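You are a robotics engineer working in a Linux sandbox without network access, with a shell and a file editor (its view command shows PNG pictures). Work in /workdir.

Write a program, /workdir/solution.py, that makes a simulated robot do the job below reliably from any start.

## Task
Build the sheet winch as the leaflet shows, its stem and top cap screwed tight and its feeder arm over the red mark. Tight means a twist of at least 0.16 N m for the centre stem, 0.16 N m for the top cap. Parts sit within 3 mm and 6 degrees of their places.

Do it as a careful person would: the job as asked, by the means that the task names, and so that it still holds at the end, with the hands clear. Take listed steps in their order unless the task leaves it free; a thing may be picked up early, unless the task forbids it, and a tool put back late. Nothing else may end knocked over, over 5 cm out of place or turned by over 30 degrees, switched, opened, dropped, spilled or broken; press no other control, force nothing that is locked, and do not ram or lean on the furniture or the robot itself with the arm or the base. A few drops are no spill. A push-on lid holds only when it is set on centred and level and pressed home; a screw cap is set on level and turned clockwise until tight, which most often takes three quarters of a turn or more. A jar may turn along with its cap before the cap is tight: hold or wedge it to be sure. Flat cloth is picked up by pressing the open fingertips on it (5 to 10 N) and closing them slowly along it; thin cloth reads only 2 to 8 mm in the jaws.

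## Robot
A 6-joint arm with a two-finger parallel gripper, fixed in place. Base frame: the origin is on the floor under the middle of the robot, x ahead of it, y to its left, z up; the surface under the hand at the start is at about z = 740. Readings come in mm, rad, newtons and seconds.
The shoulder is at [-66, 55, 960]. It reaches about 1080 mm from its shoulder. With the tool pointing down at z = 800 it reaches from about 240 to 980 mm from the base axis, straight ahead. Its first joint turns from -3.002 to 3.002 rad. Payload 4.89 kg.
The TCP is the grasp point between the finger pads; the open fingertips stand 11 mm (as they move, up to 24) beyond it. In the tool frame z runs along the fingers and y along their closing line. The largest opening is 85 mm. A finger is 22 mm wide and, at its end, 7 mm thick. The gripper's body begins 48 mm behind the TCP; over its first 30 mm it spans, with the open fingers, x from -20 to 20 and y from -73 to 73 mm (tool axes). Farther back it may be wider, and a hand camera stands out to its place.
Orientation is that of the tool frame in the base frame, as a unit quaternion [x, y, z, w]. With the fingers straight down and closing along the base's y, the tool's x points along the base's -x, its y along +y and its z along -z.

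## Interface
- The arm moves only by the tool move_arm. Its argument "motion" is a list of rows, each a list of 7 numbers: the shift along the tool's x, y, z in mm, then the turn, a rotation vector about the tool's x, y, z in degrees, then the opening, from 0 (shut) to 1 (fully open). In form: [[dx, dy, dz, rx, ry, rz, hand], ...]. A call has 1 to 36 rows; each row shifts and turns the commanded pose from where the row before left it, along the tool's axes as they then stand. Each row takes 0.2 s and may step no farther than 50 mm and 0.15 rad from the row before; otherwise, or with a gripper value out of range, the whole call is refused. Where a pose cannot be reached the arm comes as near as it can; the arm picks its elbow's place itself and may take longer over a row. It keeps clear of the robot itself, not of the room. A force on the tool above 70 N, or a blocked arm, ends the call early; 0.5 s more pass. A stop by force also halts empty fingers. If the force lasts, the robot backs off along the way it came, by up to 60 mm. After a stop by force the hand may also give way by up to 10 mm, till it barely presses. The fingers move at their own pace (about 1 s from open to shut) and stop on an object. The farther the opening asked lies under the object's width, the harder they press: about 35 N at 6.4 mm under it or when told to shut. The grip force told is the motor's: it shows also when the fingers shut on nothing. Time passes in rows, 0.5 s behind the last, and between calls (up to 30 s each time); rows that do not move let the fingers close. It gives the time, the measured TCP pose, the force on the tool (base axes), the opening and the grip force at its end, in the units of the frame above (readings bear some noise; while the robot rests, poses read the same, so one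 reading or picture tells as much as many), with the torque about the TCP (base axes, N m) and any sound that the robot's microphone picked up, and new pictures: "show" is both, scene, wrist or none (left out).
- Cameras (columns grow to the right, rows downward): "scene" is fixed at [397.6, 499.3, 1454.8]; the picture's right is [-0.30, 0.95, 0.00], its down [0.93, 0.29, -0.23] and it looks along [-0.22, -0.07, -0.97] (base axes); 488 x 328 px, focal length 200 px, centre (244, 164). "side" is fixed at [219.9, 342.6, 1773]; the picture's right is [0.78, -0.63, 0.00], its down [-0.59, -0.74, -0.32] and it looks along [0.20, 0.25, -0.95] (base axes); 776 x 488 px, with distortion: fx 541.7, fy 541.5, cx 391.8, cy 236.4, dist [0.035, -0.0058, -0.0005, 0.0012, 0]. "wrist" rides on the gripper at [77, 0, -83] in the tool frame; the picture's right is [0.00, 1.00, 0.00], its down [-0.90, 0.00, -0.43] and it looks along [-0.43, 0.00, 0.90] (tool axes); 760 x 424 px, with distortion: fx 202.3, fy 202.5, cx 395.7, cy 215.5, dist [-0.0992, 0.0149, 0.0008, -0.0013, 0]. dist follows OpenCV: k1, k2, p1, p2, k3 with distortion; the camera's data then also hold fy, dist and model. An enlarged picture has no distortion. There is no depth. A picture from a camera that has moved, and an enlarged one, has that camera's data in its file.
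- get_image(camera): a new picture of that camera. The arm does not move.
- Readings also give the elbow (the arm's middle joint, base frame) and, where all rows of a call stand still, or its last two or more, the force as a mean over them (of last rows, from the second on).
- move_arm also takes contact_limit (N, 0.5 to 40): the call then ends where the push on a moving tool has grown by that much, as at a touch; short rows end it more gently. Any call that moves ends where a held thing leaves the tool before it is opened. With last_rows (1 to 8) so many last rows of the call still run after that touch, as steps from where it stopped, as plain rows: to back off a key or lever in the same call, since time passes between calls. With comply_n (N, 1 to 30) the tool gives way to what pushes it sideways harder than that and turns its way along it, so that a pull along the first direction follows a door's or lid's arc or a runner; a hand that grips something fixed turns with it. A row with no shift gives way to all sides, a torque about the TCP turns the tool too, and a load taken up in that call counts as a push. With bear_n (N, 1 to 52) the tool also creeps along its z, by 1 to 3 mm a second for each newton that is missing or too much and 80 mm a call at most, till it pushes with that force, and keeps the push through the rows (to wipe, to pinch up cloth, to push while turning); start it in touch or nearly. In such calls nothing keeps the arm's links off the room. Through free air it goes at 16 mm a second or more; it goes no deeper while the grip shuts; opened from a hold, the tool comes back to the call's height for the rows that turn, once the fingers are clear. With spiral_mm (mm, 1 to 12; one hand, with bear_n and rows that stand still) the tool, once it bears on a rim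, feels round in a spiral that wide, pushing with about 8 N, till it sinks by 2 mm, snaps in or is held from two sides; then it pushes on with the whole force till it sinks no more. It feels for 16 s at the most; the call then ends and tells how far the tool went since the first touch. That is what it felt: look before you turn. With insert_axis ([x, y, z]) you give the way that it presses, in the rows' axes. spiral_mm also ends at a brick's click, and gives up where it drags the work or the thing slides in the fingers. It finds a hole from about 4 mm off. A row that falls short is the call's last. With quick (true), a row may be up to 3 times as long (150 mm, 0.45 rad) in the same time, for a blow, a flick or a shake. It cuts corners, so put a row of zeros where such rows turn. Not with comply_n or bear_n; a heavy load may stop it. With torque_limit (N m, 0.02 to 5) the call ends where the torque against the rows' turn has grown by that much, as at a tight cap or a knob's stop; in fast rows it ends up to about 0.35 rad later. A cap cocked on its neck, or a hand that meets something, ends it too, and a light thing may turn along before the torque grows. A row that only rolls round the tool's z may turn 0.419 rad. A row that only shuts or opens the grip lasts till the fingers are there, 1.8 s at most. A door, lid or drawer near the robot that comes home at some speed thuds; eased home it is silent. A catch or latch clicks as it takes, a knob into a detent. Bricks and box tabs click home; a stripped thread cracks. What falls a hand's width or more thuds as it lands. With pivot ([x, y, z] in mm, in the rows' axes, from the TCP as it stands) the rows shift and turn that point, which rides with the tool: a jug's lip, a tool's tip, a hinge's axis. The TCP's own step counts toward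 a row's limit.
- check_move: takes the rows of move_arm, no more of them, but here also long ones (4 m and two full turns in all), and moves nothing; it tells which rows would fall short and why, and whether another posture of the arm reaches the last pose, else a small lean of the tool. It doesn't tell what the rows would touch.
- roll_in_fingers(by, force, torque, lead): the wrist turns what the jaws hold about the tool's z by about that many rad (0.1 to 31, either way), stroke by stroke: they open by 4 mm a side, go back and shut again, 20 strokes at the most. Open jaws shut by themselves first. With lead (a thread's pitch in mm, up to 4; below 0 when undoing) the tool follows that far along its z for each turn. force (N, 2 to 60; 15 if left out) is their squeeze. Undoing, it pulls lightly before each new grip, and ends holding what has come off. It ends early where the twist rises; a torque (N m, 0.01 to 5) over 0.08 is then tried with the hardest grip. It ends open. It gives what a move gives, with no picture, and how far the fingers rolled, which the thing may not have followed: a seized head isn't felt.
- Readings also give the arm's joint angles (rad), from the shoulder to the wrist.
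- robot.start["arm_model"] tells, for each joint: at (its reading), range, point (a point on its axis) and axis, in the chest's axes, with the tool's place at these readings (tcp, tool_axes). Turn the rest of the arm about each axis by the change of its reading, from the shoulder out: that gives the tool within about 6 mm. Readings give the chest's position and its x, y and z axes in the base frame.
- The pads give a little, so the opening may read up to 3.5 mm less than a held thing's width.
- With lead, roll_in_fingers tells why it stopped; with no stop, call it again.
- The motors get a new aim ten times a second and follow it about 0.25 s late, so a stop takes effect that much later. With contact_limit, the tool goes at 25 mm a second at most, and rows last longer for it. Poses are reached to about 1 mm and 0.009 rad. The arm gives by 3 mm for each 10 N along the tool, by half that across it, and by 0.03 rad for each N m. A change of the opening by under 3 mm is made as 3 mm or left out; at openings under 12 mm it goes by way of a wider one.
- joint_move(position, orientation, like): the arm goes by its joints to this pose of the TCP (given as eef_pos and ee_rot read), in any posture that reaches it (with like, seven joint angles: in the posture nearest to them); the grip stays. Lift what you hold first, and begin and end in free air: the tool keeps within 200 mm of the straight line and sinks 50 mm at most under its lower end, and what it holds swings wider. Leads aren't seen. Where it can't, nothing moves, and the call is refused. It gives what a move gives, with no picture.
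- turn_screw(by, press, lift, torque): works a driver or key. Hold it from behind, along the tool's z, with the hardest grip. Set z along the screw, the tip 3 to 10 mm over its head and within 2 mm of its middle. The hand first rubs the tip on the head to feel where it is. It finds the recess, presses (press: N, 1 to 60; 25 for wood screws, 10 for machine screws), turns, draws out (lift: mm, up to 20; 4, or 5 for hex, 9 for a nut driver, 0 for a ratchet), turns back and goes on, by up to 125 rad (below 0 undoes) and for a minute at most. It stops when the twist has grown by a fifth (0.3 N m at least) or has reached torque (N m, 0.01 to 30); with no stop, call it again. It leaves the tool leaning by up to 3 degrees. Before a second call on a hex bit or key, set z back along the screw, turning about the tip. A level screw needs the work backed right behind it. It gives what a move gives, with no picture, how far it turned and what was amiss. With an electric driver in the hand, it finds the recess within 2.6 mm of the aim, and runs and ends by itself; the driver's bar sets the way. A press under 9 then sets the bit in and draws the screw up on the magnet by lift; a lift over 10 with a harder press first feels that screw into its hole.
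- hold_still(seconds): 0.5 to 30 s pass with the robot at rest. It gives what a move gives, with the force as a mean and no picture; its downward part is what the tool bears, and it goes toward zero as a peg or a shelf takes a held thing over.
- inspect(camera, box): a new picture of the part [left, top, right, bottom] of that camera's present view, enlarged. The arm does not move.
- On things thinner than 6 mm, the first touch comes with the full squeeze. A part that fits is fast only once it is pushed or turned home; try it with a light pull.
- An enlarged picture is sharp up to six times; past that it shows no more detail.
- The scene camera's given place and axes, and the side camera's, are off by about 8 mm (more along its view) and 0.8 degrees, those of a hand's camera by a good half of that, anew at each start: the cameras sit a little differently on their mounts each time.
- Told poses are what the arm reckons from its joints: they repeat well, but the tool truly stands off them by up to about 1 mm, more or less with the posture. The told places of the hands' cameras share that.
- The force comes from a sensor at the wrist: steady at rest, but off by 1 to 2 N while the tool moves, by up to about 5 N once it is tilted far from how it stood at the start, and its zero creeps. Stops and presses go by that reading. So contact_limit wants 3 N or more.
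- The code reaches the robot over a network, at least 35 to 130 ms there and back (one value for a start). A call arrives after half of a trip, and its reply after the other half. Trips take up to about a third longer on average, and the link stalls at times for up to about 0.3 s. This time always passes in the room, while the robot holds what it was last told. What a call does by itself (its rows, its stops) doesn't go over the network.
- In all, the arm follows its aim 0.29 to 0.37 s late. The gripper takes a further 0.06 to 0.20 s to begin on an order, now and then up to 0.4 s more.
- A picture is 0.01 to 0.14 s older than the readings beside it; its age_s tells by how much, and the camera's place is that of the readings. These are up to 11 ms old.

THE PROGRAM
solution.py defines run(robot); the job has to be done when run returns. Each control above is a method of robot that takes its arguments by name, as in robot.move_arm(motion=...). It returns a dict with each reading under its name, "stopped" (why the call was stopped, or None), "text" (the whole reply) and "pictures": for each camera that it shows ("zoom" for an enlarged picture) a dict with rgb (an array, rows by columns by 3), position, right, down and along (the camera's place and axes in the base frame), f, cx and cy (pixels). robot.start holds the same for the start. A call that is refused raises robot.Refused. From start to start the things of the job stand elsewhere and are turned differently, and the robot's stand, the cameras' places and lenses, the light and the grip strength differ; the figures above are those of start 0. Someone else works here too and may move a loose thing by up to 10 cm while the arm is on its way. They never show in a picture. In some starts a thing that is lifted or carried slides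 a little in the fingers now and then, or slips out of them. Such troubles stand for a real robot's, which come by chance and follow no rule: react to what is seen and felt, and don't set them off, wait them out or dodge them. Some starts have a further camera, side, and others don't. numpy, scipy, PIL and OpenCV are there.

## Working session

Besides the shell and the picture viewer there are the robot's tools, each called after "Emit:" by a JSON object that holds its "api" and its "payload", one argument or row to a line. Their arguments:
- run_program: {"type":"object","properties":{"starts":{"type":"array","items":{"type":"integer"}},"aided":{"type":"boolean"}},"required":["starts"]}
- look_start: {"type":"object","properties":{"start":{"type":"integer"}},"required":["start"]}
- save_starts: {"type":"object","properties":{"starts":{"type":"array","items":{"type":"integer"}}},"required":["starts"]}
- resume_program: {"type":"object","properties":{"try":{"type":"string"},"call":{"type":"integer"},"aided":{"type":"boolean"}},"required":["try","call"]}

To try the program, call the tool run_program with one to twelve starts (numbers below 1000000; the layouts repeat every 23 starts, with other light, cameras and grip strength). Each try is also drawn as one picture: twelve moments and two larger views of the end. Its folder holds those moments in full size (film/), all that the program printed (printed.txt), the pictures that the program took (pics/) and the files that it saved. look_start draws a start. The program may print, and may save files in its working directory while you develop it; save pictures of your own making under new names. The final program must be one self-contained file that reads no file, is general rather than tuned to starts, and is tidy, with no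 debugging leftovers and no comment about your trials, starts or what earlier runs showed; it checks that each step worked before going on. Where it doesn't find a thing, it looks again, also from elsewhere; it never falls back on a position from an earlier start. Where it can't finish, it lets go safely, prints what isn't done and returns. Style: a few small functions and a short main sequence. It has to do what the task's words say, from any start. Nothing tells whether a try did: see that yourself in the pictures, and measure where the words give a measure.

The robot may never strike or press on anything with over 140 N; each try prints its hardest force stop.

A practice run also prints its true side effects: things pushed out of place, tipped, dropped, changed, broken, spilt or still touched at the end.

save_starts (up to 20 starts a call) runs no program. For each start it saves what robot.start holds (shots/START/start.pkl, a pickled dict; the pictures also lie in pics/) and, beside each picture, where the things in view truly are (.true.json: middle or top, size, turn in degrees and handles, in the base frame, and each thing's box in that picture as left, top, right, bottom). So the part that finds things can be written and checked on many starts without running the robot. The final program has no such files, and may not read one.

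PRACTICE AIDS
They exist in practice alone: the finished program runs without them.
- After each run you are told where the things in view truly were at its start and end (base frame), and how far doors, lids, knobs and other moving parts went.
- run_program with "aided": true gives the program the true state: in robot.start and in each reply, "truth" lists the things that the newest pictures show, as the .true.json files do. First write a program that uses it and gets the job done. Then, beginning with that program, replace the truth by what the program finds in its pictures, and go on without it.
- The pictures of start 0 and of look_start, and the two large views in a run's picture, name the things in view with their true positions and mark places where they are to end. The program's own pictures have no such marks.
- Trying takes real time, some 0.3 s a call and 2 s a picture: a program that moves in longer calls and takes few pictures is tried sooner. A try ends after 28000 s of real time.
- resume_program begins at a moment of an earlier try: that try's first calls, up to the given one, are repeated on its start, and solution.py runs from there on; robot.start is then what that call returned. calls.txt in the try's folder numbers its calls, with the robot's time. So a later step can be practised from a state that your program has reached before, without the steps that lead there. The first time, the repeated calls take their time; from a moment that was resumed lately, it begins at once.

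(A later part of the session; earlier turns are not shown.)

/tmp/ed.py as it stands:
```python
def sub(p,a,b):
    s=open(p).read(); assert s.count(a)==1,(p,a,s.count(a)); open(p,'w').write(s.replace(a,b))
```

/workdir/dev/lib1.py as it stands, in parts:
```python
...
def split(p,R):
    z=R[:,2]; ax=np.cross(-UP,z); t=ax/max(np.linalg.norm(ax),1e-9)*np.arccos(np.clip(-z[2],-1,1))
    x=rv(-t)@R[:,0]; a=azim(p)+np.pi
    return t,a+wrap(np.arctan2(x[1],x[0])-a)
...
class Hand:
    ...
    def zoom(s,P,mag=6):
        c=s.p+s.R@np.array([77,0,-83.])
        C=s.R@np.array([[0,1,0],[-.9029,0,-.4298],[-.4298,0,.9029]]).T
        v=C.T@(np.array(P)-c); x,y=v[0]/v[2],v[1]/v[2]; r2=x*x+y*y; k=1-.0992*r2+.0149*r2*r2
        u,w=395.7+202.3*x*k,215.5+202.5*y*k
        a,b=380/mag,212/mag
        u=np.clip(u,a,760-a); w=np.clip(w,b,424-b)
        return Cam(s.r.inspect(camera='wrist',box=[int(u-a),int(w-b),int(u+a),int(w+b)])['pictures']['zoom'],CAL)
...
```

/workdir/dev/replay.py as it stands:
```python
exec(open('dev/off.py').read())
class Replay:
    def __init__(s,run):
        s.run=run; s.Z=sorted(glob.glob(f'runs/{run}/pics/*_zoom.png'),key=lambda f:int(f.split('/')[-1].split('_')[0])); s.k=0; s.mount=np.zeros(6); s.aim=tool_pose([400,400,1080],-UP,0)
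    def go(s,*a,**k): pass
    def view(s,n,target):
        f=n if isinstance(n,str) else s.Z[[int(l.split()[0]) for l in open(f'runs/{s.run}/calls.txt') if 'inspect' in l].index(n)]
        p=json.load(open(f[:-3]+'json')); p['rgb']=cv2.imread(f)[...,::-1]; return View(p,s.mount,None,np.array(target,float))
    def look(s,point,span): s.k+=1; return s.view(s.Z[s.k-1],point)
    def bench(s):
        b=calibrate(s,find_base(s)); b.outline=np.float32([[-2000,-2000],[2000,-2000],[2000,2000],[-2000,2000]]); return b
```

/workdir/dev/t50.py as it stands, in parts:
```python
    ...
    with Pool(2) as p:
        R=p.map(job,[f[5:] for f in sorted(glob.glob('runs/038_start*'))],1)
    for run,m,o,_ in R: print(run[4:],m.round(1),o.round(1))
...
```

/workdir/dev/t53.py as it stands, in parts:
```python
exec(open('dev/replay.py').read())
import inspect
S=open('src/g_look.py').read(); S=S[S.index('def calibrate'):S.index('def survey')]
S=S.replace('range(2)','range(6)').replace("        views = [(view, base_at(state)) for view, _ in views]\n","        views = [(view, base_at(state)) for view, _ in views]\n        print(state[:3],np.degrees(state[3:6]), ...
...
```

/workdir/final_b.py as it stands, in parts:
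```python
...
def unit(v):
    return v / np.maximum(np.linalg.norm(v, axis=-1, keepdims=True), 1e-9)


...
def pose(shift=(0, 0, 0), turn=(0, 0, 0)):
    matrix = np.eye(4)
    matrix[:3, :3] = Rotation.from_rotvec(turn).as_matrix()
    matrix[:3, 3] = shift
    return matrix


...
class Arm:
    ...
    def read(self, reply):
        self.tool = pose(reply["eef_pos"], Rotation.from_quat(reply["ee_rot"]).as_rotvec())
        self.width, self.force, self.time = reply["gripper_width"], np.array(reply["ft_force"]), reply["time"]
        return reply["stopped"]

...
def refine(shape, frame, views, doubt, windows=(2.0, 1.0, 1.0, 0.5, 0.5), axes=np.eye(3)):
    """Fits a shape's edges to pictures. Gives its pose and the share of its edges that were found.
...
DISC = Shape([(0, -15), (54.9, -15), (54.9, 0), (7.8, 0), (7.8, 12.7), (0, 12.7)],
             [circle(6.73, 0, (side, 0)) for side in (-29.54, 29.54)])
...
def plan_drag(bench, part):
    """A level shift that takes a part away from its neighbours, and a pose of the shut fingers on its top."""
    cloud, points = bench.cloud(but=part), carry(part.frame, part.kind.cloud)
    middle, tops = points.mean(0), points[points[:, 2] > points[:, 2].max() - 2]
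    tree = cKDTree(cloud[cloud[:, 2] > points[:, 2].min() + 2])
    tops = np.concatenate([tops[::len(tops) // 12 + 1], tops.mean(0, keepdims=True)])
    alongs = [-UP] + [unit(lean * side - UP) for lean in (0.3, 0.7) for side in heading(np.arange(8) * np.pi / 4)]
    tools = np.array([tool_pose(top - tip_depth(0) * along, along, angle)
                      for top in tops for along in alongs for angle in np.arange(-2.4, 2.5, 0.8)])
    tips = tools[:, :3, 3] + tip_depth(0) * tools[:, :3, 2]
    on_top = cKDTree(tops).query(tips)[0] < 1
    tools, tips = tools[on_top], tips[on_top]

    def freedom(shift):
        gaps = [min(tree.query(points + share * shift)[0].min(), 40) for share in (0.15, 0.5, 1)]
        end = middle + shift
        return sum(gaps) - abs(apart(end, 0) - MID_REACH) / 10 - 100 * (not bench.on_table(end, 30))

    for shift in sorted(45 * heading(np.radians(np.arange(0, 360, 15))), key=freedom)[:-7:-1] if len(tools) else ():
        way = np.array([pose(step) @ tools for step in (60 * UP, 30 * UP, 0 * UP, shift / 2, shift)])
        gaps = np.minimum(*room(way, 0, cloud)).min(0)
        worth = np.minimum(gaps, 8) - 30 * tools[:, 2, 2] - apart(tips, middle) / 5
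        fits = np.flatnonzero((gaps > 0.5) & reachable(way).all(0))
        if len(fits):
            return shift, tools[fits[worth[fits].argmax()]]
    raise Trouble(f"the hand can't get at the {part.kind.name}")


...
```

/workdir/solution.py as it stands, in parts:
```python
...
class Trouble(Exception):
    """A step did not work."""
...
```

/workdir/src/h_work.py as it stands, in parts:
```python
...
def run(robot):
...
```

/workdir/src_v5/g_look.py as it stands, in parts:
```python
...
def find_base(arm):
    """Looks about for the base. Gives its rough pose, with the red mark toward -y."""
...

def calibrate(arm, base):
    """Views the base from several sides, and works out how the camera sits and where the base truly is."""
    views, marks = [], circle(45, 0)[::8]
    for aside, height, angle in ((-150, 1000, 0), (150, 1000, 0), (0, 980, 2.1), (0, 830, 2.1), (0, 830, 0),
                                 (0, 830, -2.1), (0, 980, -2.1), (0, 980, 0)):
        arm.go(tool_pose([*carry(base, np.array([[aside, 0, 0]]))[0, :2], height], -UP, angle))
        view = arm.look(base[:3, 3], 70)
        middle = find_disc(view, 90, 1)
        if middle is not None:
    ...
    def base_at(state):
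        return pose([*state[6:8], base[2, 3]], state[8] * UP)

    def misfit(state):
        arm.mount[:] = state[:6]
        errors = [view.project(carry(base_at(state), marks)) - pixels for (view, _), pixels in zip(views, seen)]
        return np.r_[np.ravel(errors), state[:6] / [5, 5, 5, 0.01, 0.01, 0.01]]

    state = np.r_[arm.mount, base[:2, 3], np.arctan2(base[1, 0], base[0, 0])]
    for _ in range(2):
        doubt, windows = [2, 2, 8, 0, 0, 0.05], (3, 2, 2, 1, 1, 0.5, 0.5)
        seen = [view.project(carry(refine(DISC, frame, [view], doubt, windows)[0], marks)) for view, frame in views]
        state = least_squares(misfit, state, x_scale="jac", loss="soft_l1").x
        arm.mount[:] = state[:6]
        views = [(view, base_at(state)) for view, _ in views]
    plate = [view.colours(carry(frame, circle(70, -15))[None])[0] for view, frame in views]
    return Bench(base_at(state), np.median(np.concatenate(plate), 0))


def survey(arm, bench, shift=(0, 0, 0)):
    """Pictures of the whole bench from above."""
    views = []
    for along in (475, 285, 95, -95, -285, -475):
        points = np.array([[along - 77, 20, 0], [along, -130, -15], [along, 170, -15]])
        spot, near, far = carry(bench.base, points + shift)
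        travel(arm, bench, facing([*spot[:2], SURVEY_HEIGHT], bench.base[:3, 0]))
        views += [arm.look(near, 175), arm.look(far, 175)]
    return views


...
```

```bash
cd /workdir && cat > dev/t54.py <<'EOF'
exec(open('dev/replay.py').read())
from multiprocessing import Pool
S=open('src/g_look.py').read(); S=S[S.index('def calibrate'):S.index('def survey')]
S=S.replace('range(2)','range(8)').replace("        views = [(view, base_at(state)) for view, _ in views]\n","        views = [(view, base_at(state)) for view, _ in views]\n        arm.H.append((state.copy(),[refine(DISC,f,[v],[.01]*6,(0.5,))[1] for v,f in views]))\n")
exec(S)
class R2(Replay):
    off=np.eye(4)
    def view(s,n,t):
        v=Replay.view(s,n,t); v.told=v.told@s.off; v.eye=v.told[:3,3]; return v
def job(run):
    r=R2(run); r.H=[]; b=calibrate(r,find_base(r)); true=pose(r.mount[:3],r.mount[3:]); H=r.H
    out=f'{run} {r.mount[:3].round(1)} err after 2,3,4: '+' '.join('%.1f'%np.linalg.norm(H[k][0][:3]-H[-1][0][:3]) for k in (1,2,3))+' share min %.2f med %.2f |'%(min(H[-1][1]),np.median(H[-1][1]))
    rng=np.random.default_rng(int(run.split('start')[1]))
    for t in range(2):
        m=np.r_[unit(rng.normal(size=3)*[1,1,1.3])*20,unit(rng.normal(size=3))*np.radians(1.3)]
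        q=R2(run); q.H=[]; q.off=true@np.linalg.inv(pose(m[:3],m[3:]))
        try:
            calibrate(q,find_base(q)); e=[np.linalg.norm(h[0][:3]-m[:3]) for h in q.H]
            out+=' n%d '%len(q.H[-1][1])+' '.join('%.1f'%e[k] for k in (1,3,5,7))+' s %.2f/%.2f |'%(min(q.H[-1][1]),np.median(q.H[-1][1]))
        except Trouble as e: out+=f' {e} |'
    return out
with Pool(2) as p:
    for o in p.imap(job,[f[5:] for f in sorted(glob.glob('runs/041_start*')+glob.glob('runs/038_start*'))]): print(o,flush=True)
EOF
OMP_NUM_THREADS=1 timeout 575 python3 dev/t54.py
```

```text
038_start35 [-4.7  2.5 -2.2] err after 2,3,4: 0.0 0.0 0.0 share min 0.51 med 0.77 | n8 1.7 0.0 0.0 0.0 s 0.55/0.76 | n8 0.3 0.0 0.0 0.0 s 0.55/0.77 |
038_start36 [-2.  -0.   2.4] err after 2,3,4: 0.1 0.0 0.0 share min 0.49 med 0.64 | n7 0.1 0.0 0.0 0.0 s 0.50/0.68 | n7 10.7 0.6 0.2 0.1 s 0.55/0.73 |
038_start37 [ 1.9 -0.2 -0.4] err after 2,3,4: 0.0 0.0 0.0 share min 0.25 med 0.74 | n8 1.6 0.0 0.0 0.0 s 0.25/0.77 | n8 1.5 0.0 0.0 0.0 s 0.24/0.76 |
038_start38 [1.8 2.  0.5] err after 2,3,4: 0.0 0.0 0.0 share min 0.46 med 0.76 | n8 0.1 0.0 0.0 0.0 s 0.53/0.76 | n8 0.0 0.0 0.0 0.0 s 0.47/0.75 |
038_start39 [-1.7  1.1 -3.3] err after 2,3,4: 0.0 0.0 0.0 share min 0.57 med 0.76 | n8 0.0 0.0 0.0 0.0 s 0.58/0.75 | n8 1.7 0.0 0.0 0.0 s 0.57/0.77 |
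038_start40 [2.6 1.2 2.2] err after 2,3,4: 0.0 0.0 0.0 share min 0.49 med 0.75 | n8 0.2 0.2 0.2 0.2 s 0.53/0.80 | n8 0.7 0.1 0.1 0.1 s 0.52/0.77 |
038_start41 [ 4.6 -2.4 -4.9] err after 2,3,4: 0.5 0.0 0.0 share min 0.48 med 0.75 | n8 0.5 0.5 0.5 0.5 s 0.57/0.76 | n8 2.7 0.6 0.6 0.6 s 0.59/0.78 |
038_start42 [-0.  -0.7 -4.7] err after 2,3,4: 0.0 0.0 0.0 share min 0.70 med 0.80 | n8 3.7 0.5 0.0 0.0 s 0.67/0.84 | n8 0.0 0.1 0.1 0.1 s 0.73/0.87 |
038_start43 [-0.2  1.  -3.2] err after 2,3,4: 0.0 0.0 0.0 share min 0.53 med 0.73 | n8 0.8 0.0 0.0 0.0 s 0.53/0.75 | n8 0.7 0.0 0.0 0.0 s 0.54/0.76 |
038_start44 [-0.1 -3.5  8. ] err after 2,3,4: 0.3 0.0 0.0 share min 0.68 med 0.79 | n8 0.1 0.0 0.0 0.0 s 0.69/0.79 | n8 1.3 0.0 0.0 0.0 s 0.71/0.81 |
038_start51 [-1.3 -0.2  4.5] err after 2,3,4: 0.2 0.0 0.0 share min 0.63 med 0.77 | n8 0.6 0.0 0.0 0.0 s 0.63/0.76 | n8 0.5 0.0 0.0 0.0 s 0.64/0.71 |
038_start55 [-3.7  2.5  3.6] err after 2,3,4: 0.0 0.0 0.0 share min 0.47 med 0.66 | n8 0.0 0.1 0.1 0.1 s 0.43/0.69 | n8 7.7 0.1 0.0 0.0 s 0.45/0.70 |
041_start45 [-0.  -2.6  3.6] err after 2,3,4: 0.0 0.0 0.0 share min 0.46 med 0.75 | n8 0.1 0.0 0.0 0.0 s 0.49/0.75 | n8 0.4 0.0 0.0 0.0 s 0.54/0.76 |
041_start46 [ 4.1  4.7 -6.2] err after 2,3,4: 0.1 0.0 0.0 share min 0.51 med 0.75 | n8 0.7 0.0 0.0 0.0 s 0.51/0.79 | n8 0.1 0.5 0.5 0.5 s 0.76/0.81 |
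041_start47 [-0.2 -0.9 -4.2] err after 2,3,4: 0.0 0.0 0.0 share min 0.53 med 0.66 | n8 1.5 0.0 0.0 0.0 s 0.53/0.72 | n8 0.1 0.1 0.1 0.1 s 0.51/0.69 |
041_start48 [ 3.6 -4.7 -3.2] err after 2,3,4: 0.1 0.0 0.0 share min 0.47 med 0.75 | n8 0.1 0.1 0.1 0.1 s 0.49/0.73 | n8 0.1 0.0 0.0 0.0 s 0.56/0.75 |
041_start49 [ 0.6  1.  -9.2] err after 2,3,4: 0.3 0.0 0.0 share min 0.49 med 0.73 | n8 0.1 0.0 0.0 0.0 s 0.50/0.71 | n8 0.1 0.1 0.1 0.1 s 0.50/0.74 |
041_start50 [ 1.3 -4.6 -2.9] err after 2,3,4: 0.1 0.0 0.0 share min 0.46 med 0.79 | n8 12.9 0.5 0.0 0.1 s 0.49/0.79 | n8 0.0 0.0 0.0 0.0 s 0.47/0.79 |
041_start52 [ 2.5  1.4 -3.4] err after 2,3,4: 0.0 0.0 0.0 share min 0.52 med 0.78 | n8 0.0 0.0 0.0 0.0 s 0.60/0.78 | n8 0.1 0.0 0.0 0.0 s 0.60/0.83 |
041_start53 [ 4.8  2.9 -4.2] err after 2,3,4: 0.0 0.0 0.0 share min 0.60 med 0.81 | n8 1.9 0.0 0.0 0.0 s 0.60/0.81 | n8 0.4 0.0 0.0 0.0 s 0.61/0.81 |
041_start54 [-0.9 -0.1  1.9] err after 2,3,4: 0.3 0.2 0.2 share min 0.67 med 0.78 | n8 22.7 8.2 0.4 0.0 s 0.71/0.78 | n8 0.1 0.1 0.1 0.1 s 0.70/0.78 |
041_start56 [-1.9 -3.   2.2] err after 2,3,4: 0.0 0.0 0.0 share min 0.61 med 0.77 | n8 4.0 0.1 0.0 0.0 s 0.65/0.78 | n8 8.2 0.0 0.0 0.0 s 0.64/0.77 |
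041_start57 [-7.7 -3.5 13.3] err after 2,3,4: 4.2 1.0 0.2 share min 0.67 med 0.75 | n8 3.6 0.2 0.0 0.0 s 0.71/0.75 | n8 0.2 0.0 0.0 0.0 s 0.67/0.75 |
041_start67 [1.3 1.2 7.6] err after 2,3,4: 0.1 0.0 0.0 share min 0.55 med 0.76 | n8 0.1 0.1 0.1 0.1 s 0.53/0.79 | n8 1.1 0.0 0.0 0.0 s 0.54/0.80 |
```

```bash
cd /workdir && python3 - <<'EOF'
exec(open('/tmp/ed.py').read())
p='src/g_look.py'
sub(p,'''    for _ in range(2):
        doubt, windows''','''    for _ in range(10):
        doubt, windows''')
sub(p,'''    plate = [view.colours''','''    if refine(DISC, base_at(state), [view for view, _ in views], [0.1, 0.1, 0.1, 0, 0, 0], (0.5,))[1] < 0.4:
        raise Trouble("the pictures of the winch's base do not agree")
    plate = [view.colours''')
EOF
cat > dev/t55.py <<'EOF'
exec(open('dev/replay.py').read())
from multiprocessing import Pool
_r=refine; S=[]
def refine(*a,**k): x=_r(*a,**k); S.append(x[1]); return x
def job(run):
    try:
        t=time.time(); r=Replay(run); calibrate(r,find_base(r)); return f'{run[:3]}_{run[9:]}:{S[-1]:.2f}({time.time()-t:.0f}s)'
    except Exception as e: return f'{run} {type(e).__name__}'
runs={}
for f in sorted(glob.glob('runs/0[1-4]*_start*')):
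    if len(glob.glob(f+'/pics/*zoom.png'))>40 and 'def calibrate' in open(f+'/solution.py').read() and open(f+'/calls.txt').readline().startswith('1 1'): runs[f.split('start')[1]]=f[5:]
with Pool(2) as p: print(*p.map(job,list(runs.values()),1))
EOF
OMP_NUM_THREADS=1 timeout 575 python3 dev/t55.py | fold -w 220
```

```text
019_0:0.72(3s) 033_1:0.71(3s) 014_10:0.71(2s) 014_11:0.70(3s) 018_2:0.75(3s) 019_3:0.73(3s) 019_4:0.70(2s) 019_5:0.71(3s) 018_6:0.78(2s) 019_7:0.71(2s) 014_8:0.68(2s) 033_9:0.67(3s) 023_23:0.78(2s) 023_24:0.74(3s) 023_25
:0.76(3s) 023_26:0.78(3s) 023_27:0.67(3s) 033_28:0.71(3s) 023_29:0.72(2s) 023_30:0.73(2s) 023_31:0.69(3s) 037_32:0.68(2s) 023_33:0.77(3s) 023_34:0.67(2s) 024_12:0.71(2s) 033_13:0.72(2s) 024_14:0.70(2s) 024_15:0.71(2s) 02
4_16:0.66(2s) 024_17:0.72(3s) 033_19:0.70(2s) 024_20:0.73(2s) 037_21:0.78(2s) 024_22:0.71(2s) 033_18:0.73(2s) 038_35:0.73(2s) 038_36:0.67(2s) 038_37:0.69(2s) 038_38:0.72(2s) 038_39:0.73(2s) 038_40:0.72(2s) 038_41:0.69(2s
) 038_42:0.81(2s) 038_43:0.69(2s) 038_44:0.79(2s) 038_51:0.75(2s) 038_55:0.65(2s) 041_45:0.69(2s) 041_46:0.73(2s) 041_47:0.67(3s) 041_48:0.73(2s) 041_49:0.69(2s) 041_50:0.73(2s) 041_52:0.75(2s) 041_53:0.77(2s) 041_54:0.7
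8(2s) 041_56:0.74(2s) 041_57:0.75(2s) 041_67:0.72(2s)
```

```bash
cd /workdir && cat src/[a-y]_*.py > solution.py && python3 -m py_compile solution.py && cp solution.py final_c.py && awk 'length>120' solution.py | wc -l
```

```text
0
```

Emit:
{"api": "save_starts", "payload": {
  "starts": [200,201,202,203,204,205,206,207,208,209,210,211,212,213,214,215,216,217,218,219]
}}

```text
shots/200: start.pkl, pics/000_scene.true.json, pics/000_wrist.true.json, pics/000_side.true.json
shots/201: start.pkl, pics/000_scene.true.json, pics/000_wrist.true.json, pics/000_side.true.json
shots/202: start.pkl, pics/000_scene.true.json, pics/000_wrist.true.json, pics/000_side.true.json
shots/203: start.pkl, pics/000_scene.true.json, pics/000_wrist.true.json, pics/000_side.true.json
shots/204: start.pkl, pics/000_scene.true.json, pics/000_wrist.true.json, pics/000_side.true.json
shots/205: start.pkl, pics/000_scene.true.json, pics/000_wrist.true.json, pics/000_side.true.json
shots/206: start.pkl, pics/000_scene.true.json, pics/000_wrist.true.json, pics/000_side.true.json
shots/207: start.pkl, pics/000_scene.true.json, pics/000_wrist.true.json, pics/000_side.true.json
shots/208: start.pkl, pics/000_scene.true.json, pics/000_wrist.true.json, pics/000_side.true.json
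shots/209: start.pkl, pics/000_scene.true.json, pics/000_wrist.true.json, pics/000_side.true.json
shots/210: start.pkl, pics/000_scene.true.json, pics/000_wrist.true.json, pics/000_side.true.json
shots/211: start.pkl, pics/000_scene.true.json, pics/000_wrist.true.json, pics/000_side.true.json
shots/212: start.pkl, pics/000_scene.true.json, pics/000_wrist.true.json, pics/000_side.true.json
shots/213: start.pkl, pics/000_scene.true.json, pics/000_wrist.true.json, pics/000_side.true.json
shots/214: start.pkl, pics/000_scene.true.json, pics/000_wrist.true.json, pics/000_side.true.json
shots/215: start.pkl, pics/000_scene.true.json, pics/000_wrist.true.json, pics/000_side.true.json
shots/216: start.pkl, pics/000_scene.true.json, pics/000_wrist.true.json, pics/000_side.true.json
shots/217: start.pkl, pics/000_scene.true.json, pics/000_wrist.true.json, pics/000_side.true.json
shots/218: start.pkl, pics/000_scene.true.json, pics/000_wrist.true.json, pics/000_side.true.json
shots/219: start.pkl, pics/000_scene.true.json, pics/000_wrist.true.json, pics/000_side.true.json
```

```bash
cd /workdir; ls shots/200 shots/200/pics; cat shots/200/pics/000_wrist.json | tr -d ' \n'
```

```text
shots/200:
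pics
start.pkl

shots/200/pics:
000_scene.json
000_scene.png
000_scene.true.json
000_side.json
000_side.png
000_side.true.json
000_wrist.json
000_wrist.png
000_wrist.true.json
{"position":[488.1,198.1,1124.6],"right":[-0.0004,1.0,-0.0004],"down":[0.9025,0.0006,0.4307],"along":[0.4307,-0.0002,-0.9025],"f":202.3,"cx":395.7,"cy":215.5,"fy":202.5,"dist":[-0.0992,0.0149,0.0008,-0.0013,0],"model":"radial","age_s":0.029}
```

```bash
cd /workdir && cat > dev/t56.py <<'EOF'
import glob,cv2,numpy as np
np.set_printoptions(suppress=True,precision=2,linewidth=200)
def stat(f):
    im=cv2.imread(f)[...,::-1].astype(np.float32); g=im.mean(2)
    s=cv2.GaussianBlur(im,(0,0),2); m=(s[...,2]>1.15*s[...,0]); m[330:]=False
    gr=np.hypot(*np.gradient(cv2.GaussianBlur(g,(0,0),2))); flat=m&(gr<0.4)
    c=np.median(im[flat],0); noise=(g-cv2.GaussianBlur(g,(0,0),1.5))[flat].std()
    a=np.hypot(*np.gradient(g))[300:]; b=gr[300:]; e=b>np.percentile(b,97)
    return [c[1],np.log(c[0]/c[1]),np.log(c[2]/c[1]),noise/c[1]*100,np.percentile(a[e]/b[e],85)]
T={int(f.split('start')[1].split('/')[0]):f for f in glob.glob('runs/0[1-9]*_start*/pics/000_wrist.png')}
N={int(f.split('/')[1]):f for f in glob.glob('shots/[2-9]??/pics/000_wrist.png') if int(f.split('/')[1]) not in T}
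A=np.array([stat(f) for f in T.values()]); B=np.array([stat(f) for f in N.values()]); kt=list(T); kn=list(N)
for j,n in enumerate(['green','r/g','b/g','noise%','sharp']):
    print(n,'tried',np.percentile(A[:,j],[0,5,50,95,100]),[kt[i] for i in (A[:,j].argmin(),A[:,j].argmax())],'new',np.percentile(B[:,j],[0,50,100]),[kn[i] for i in (B[:,j].argmin(),B[:,j].argmax())])
EOF
python3 dev/t56.py
```

```text
green tried [105.  108.7 137.  163.3 176. ] [7, 0] new [105.  139.5 173. ] [207, 201]
r/g tried [-0.27 -0.24 -0.18 -0.13 -0.1 ] [32, 49] new [-0.28 -0.19 -0.14] [214, 207]
b/g tried [0.   0.03 0.08 0.15 0.18] [0, 21] new [0.01 0.09 0.13] [206, 214]
noise% tried [0.37 0.48 0.76 1.49 1.74] [15, 7] new [0.42 0.64 1.13] [218, 211]
sharp tried [1.98 2.03 2.57 3.22 3.36] [19, 29] new [1.98 2.6  3.3 ] [212, 219]
```

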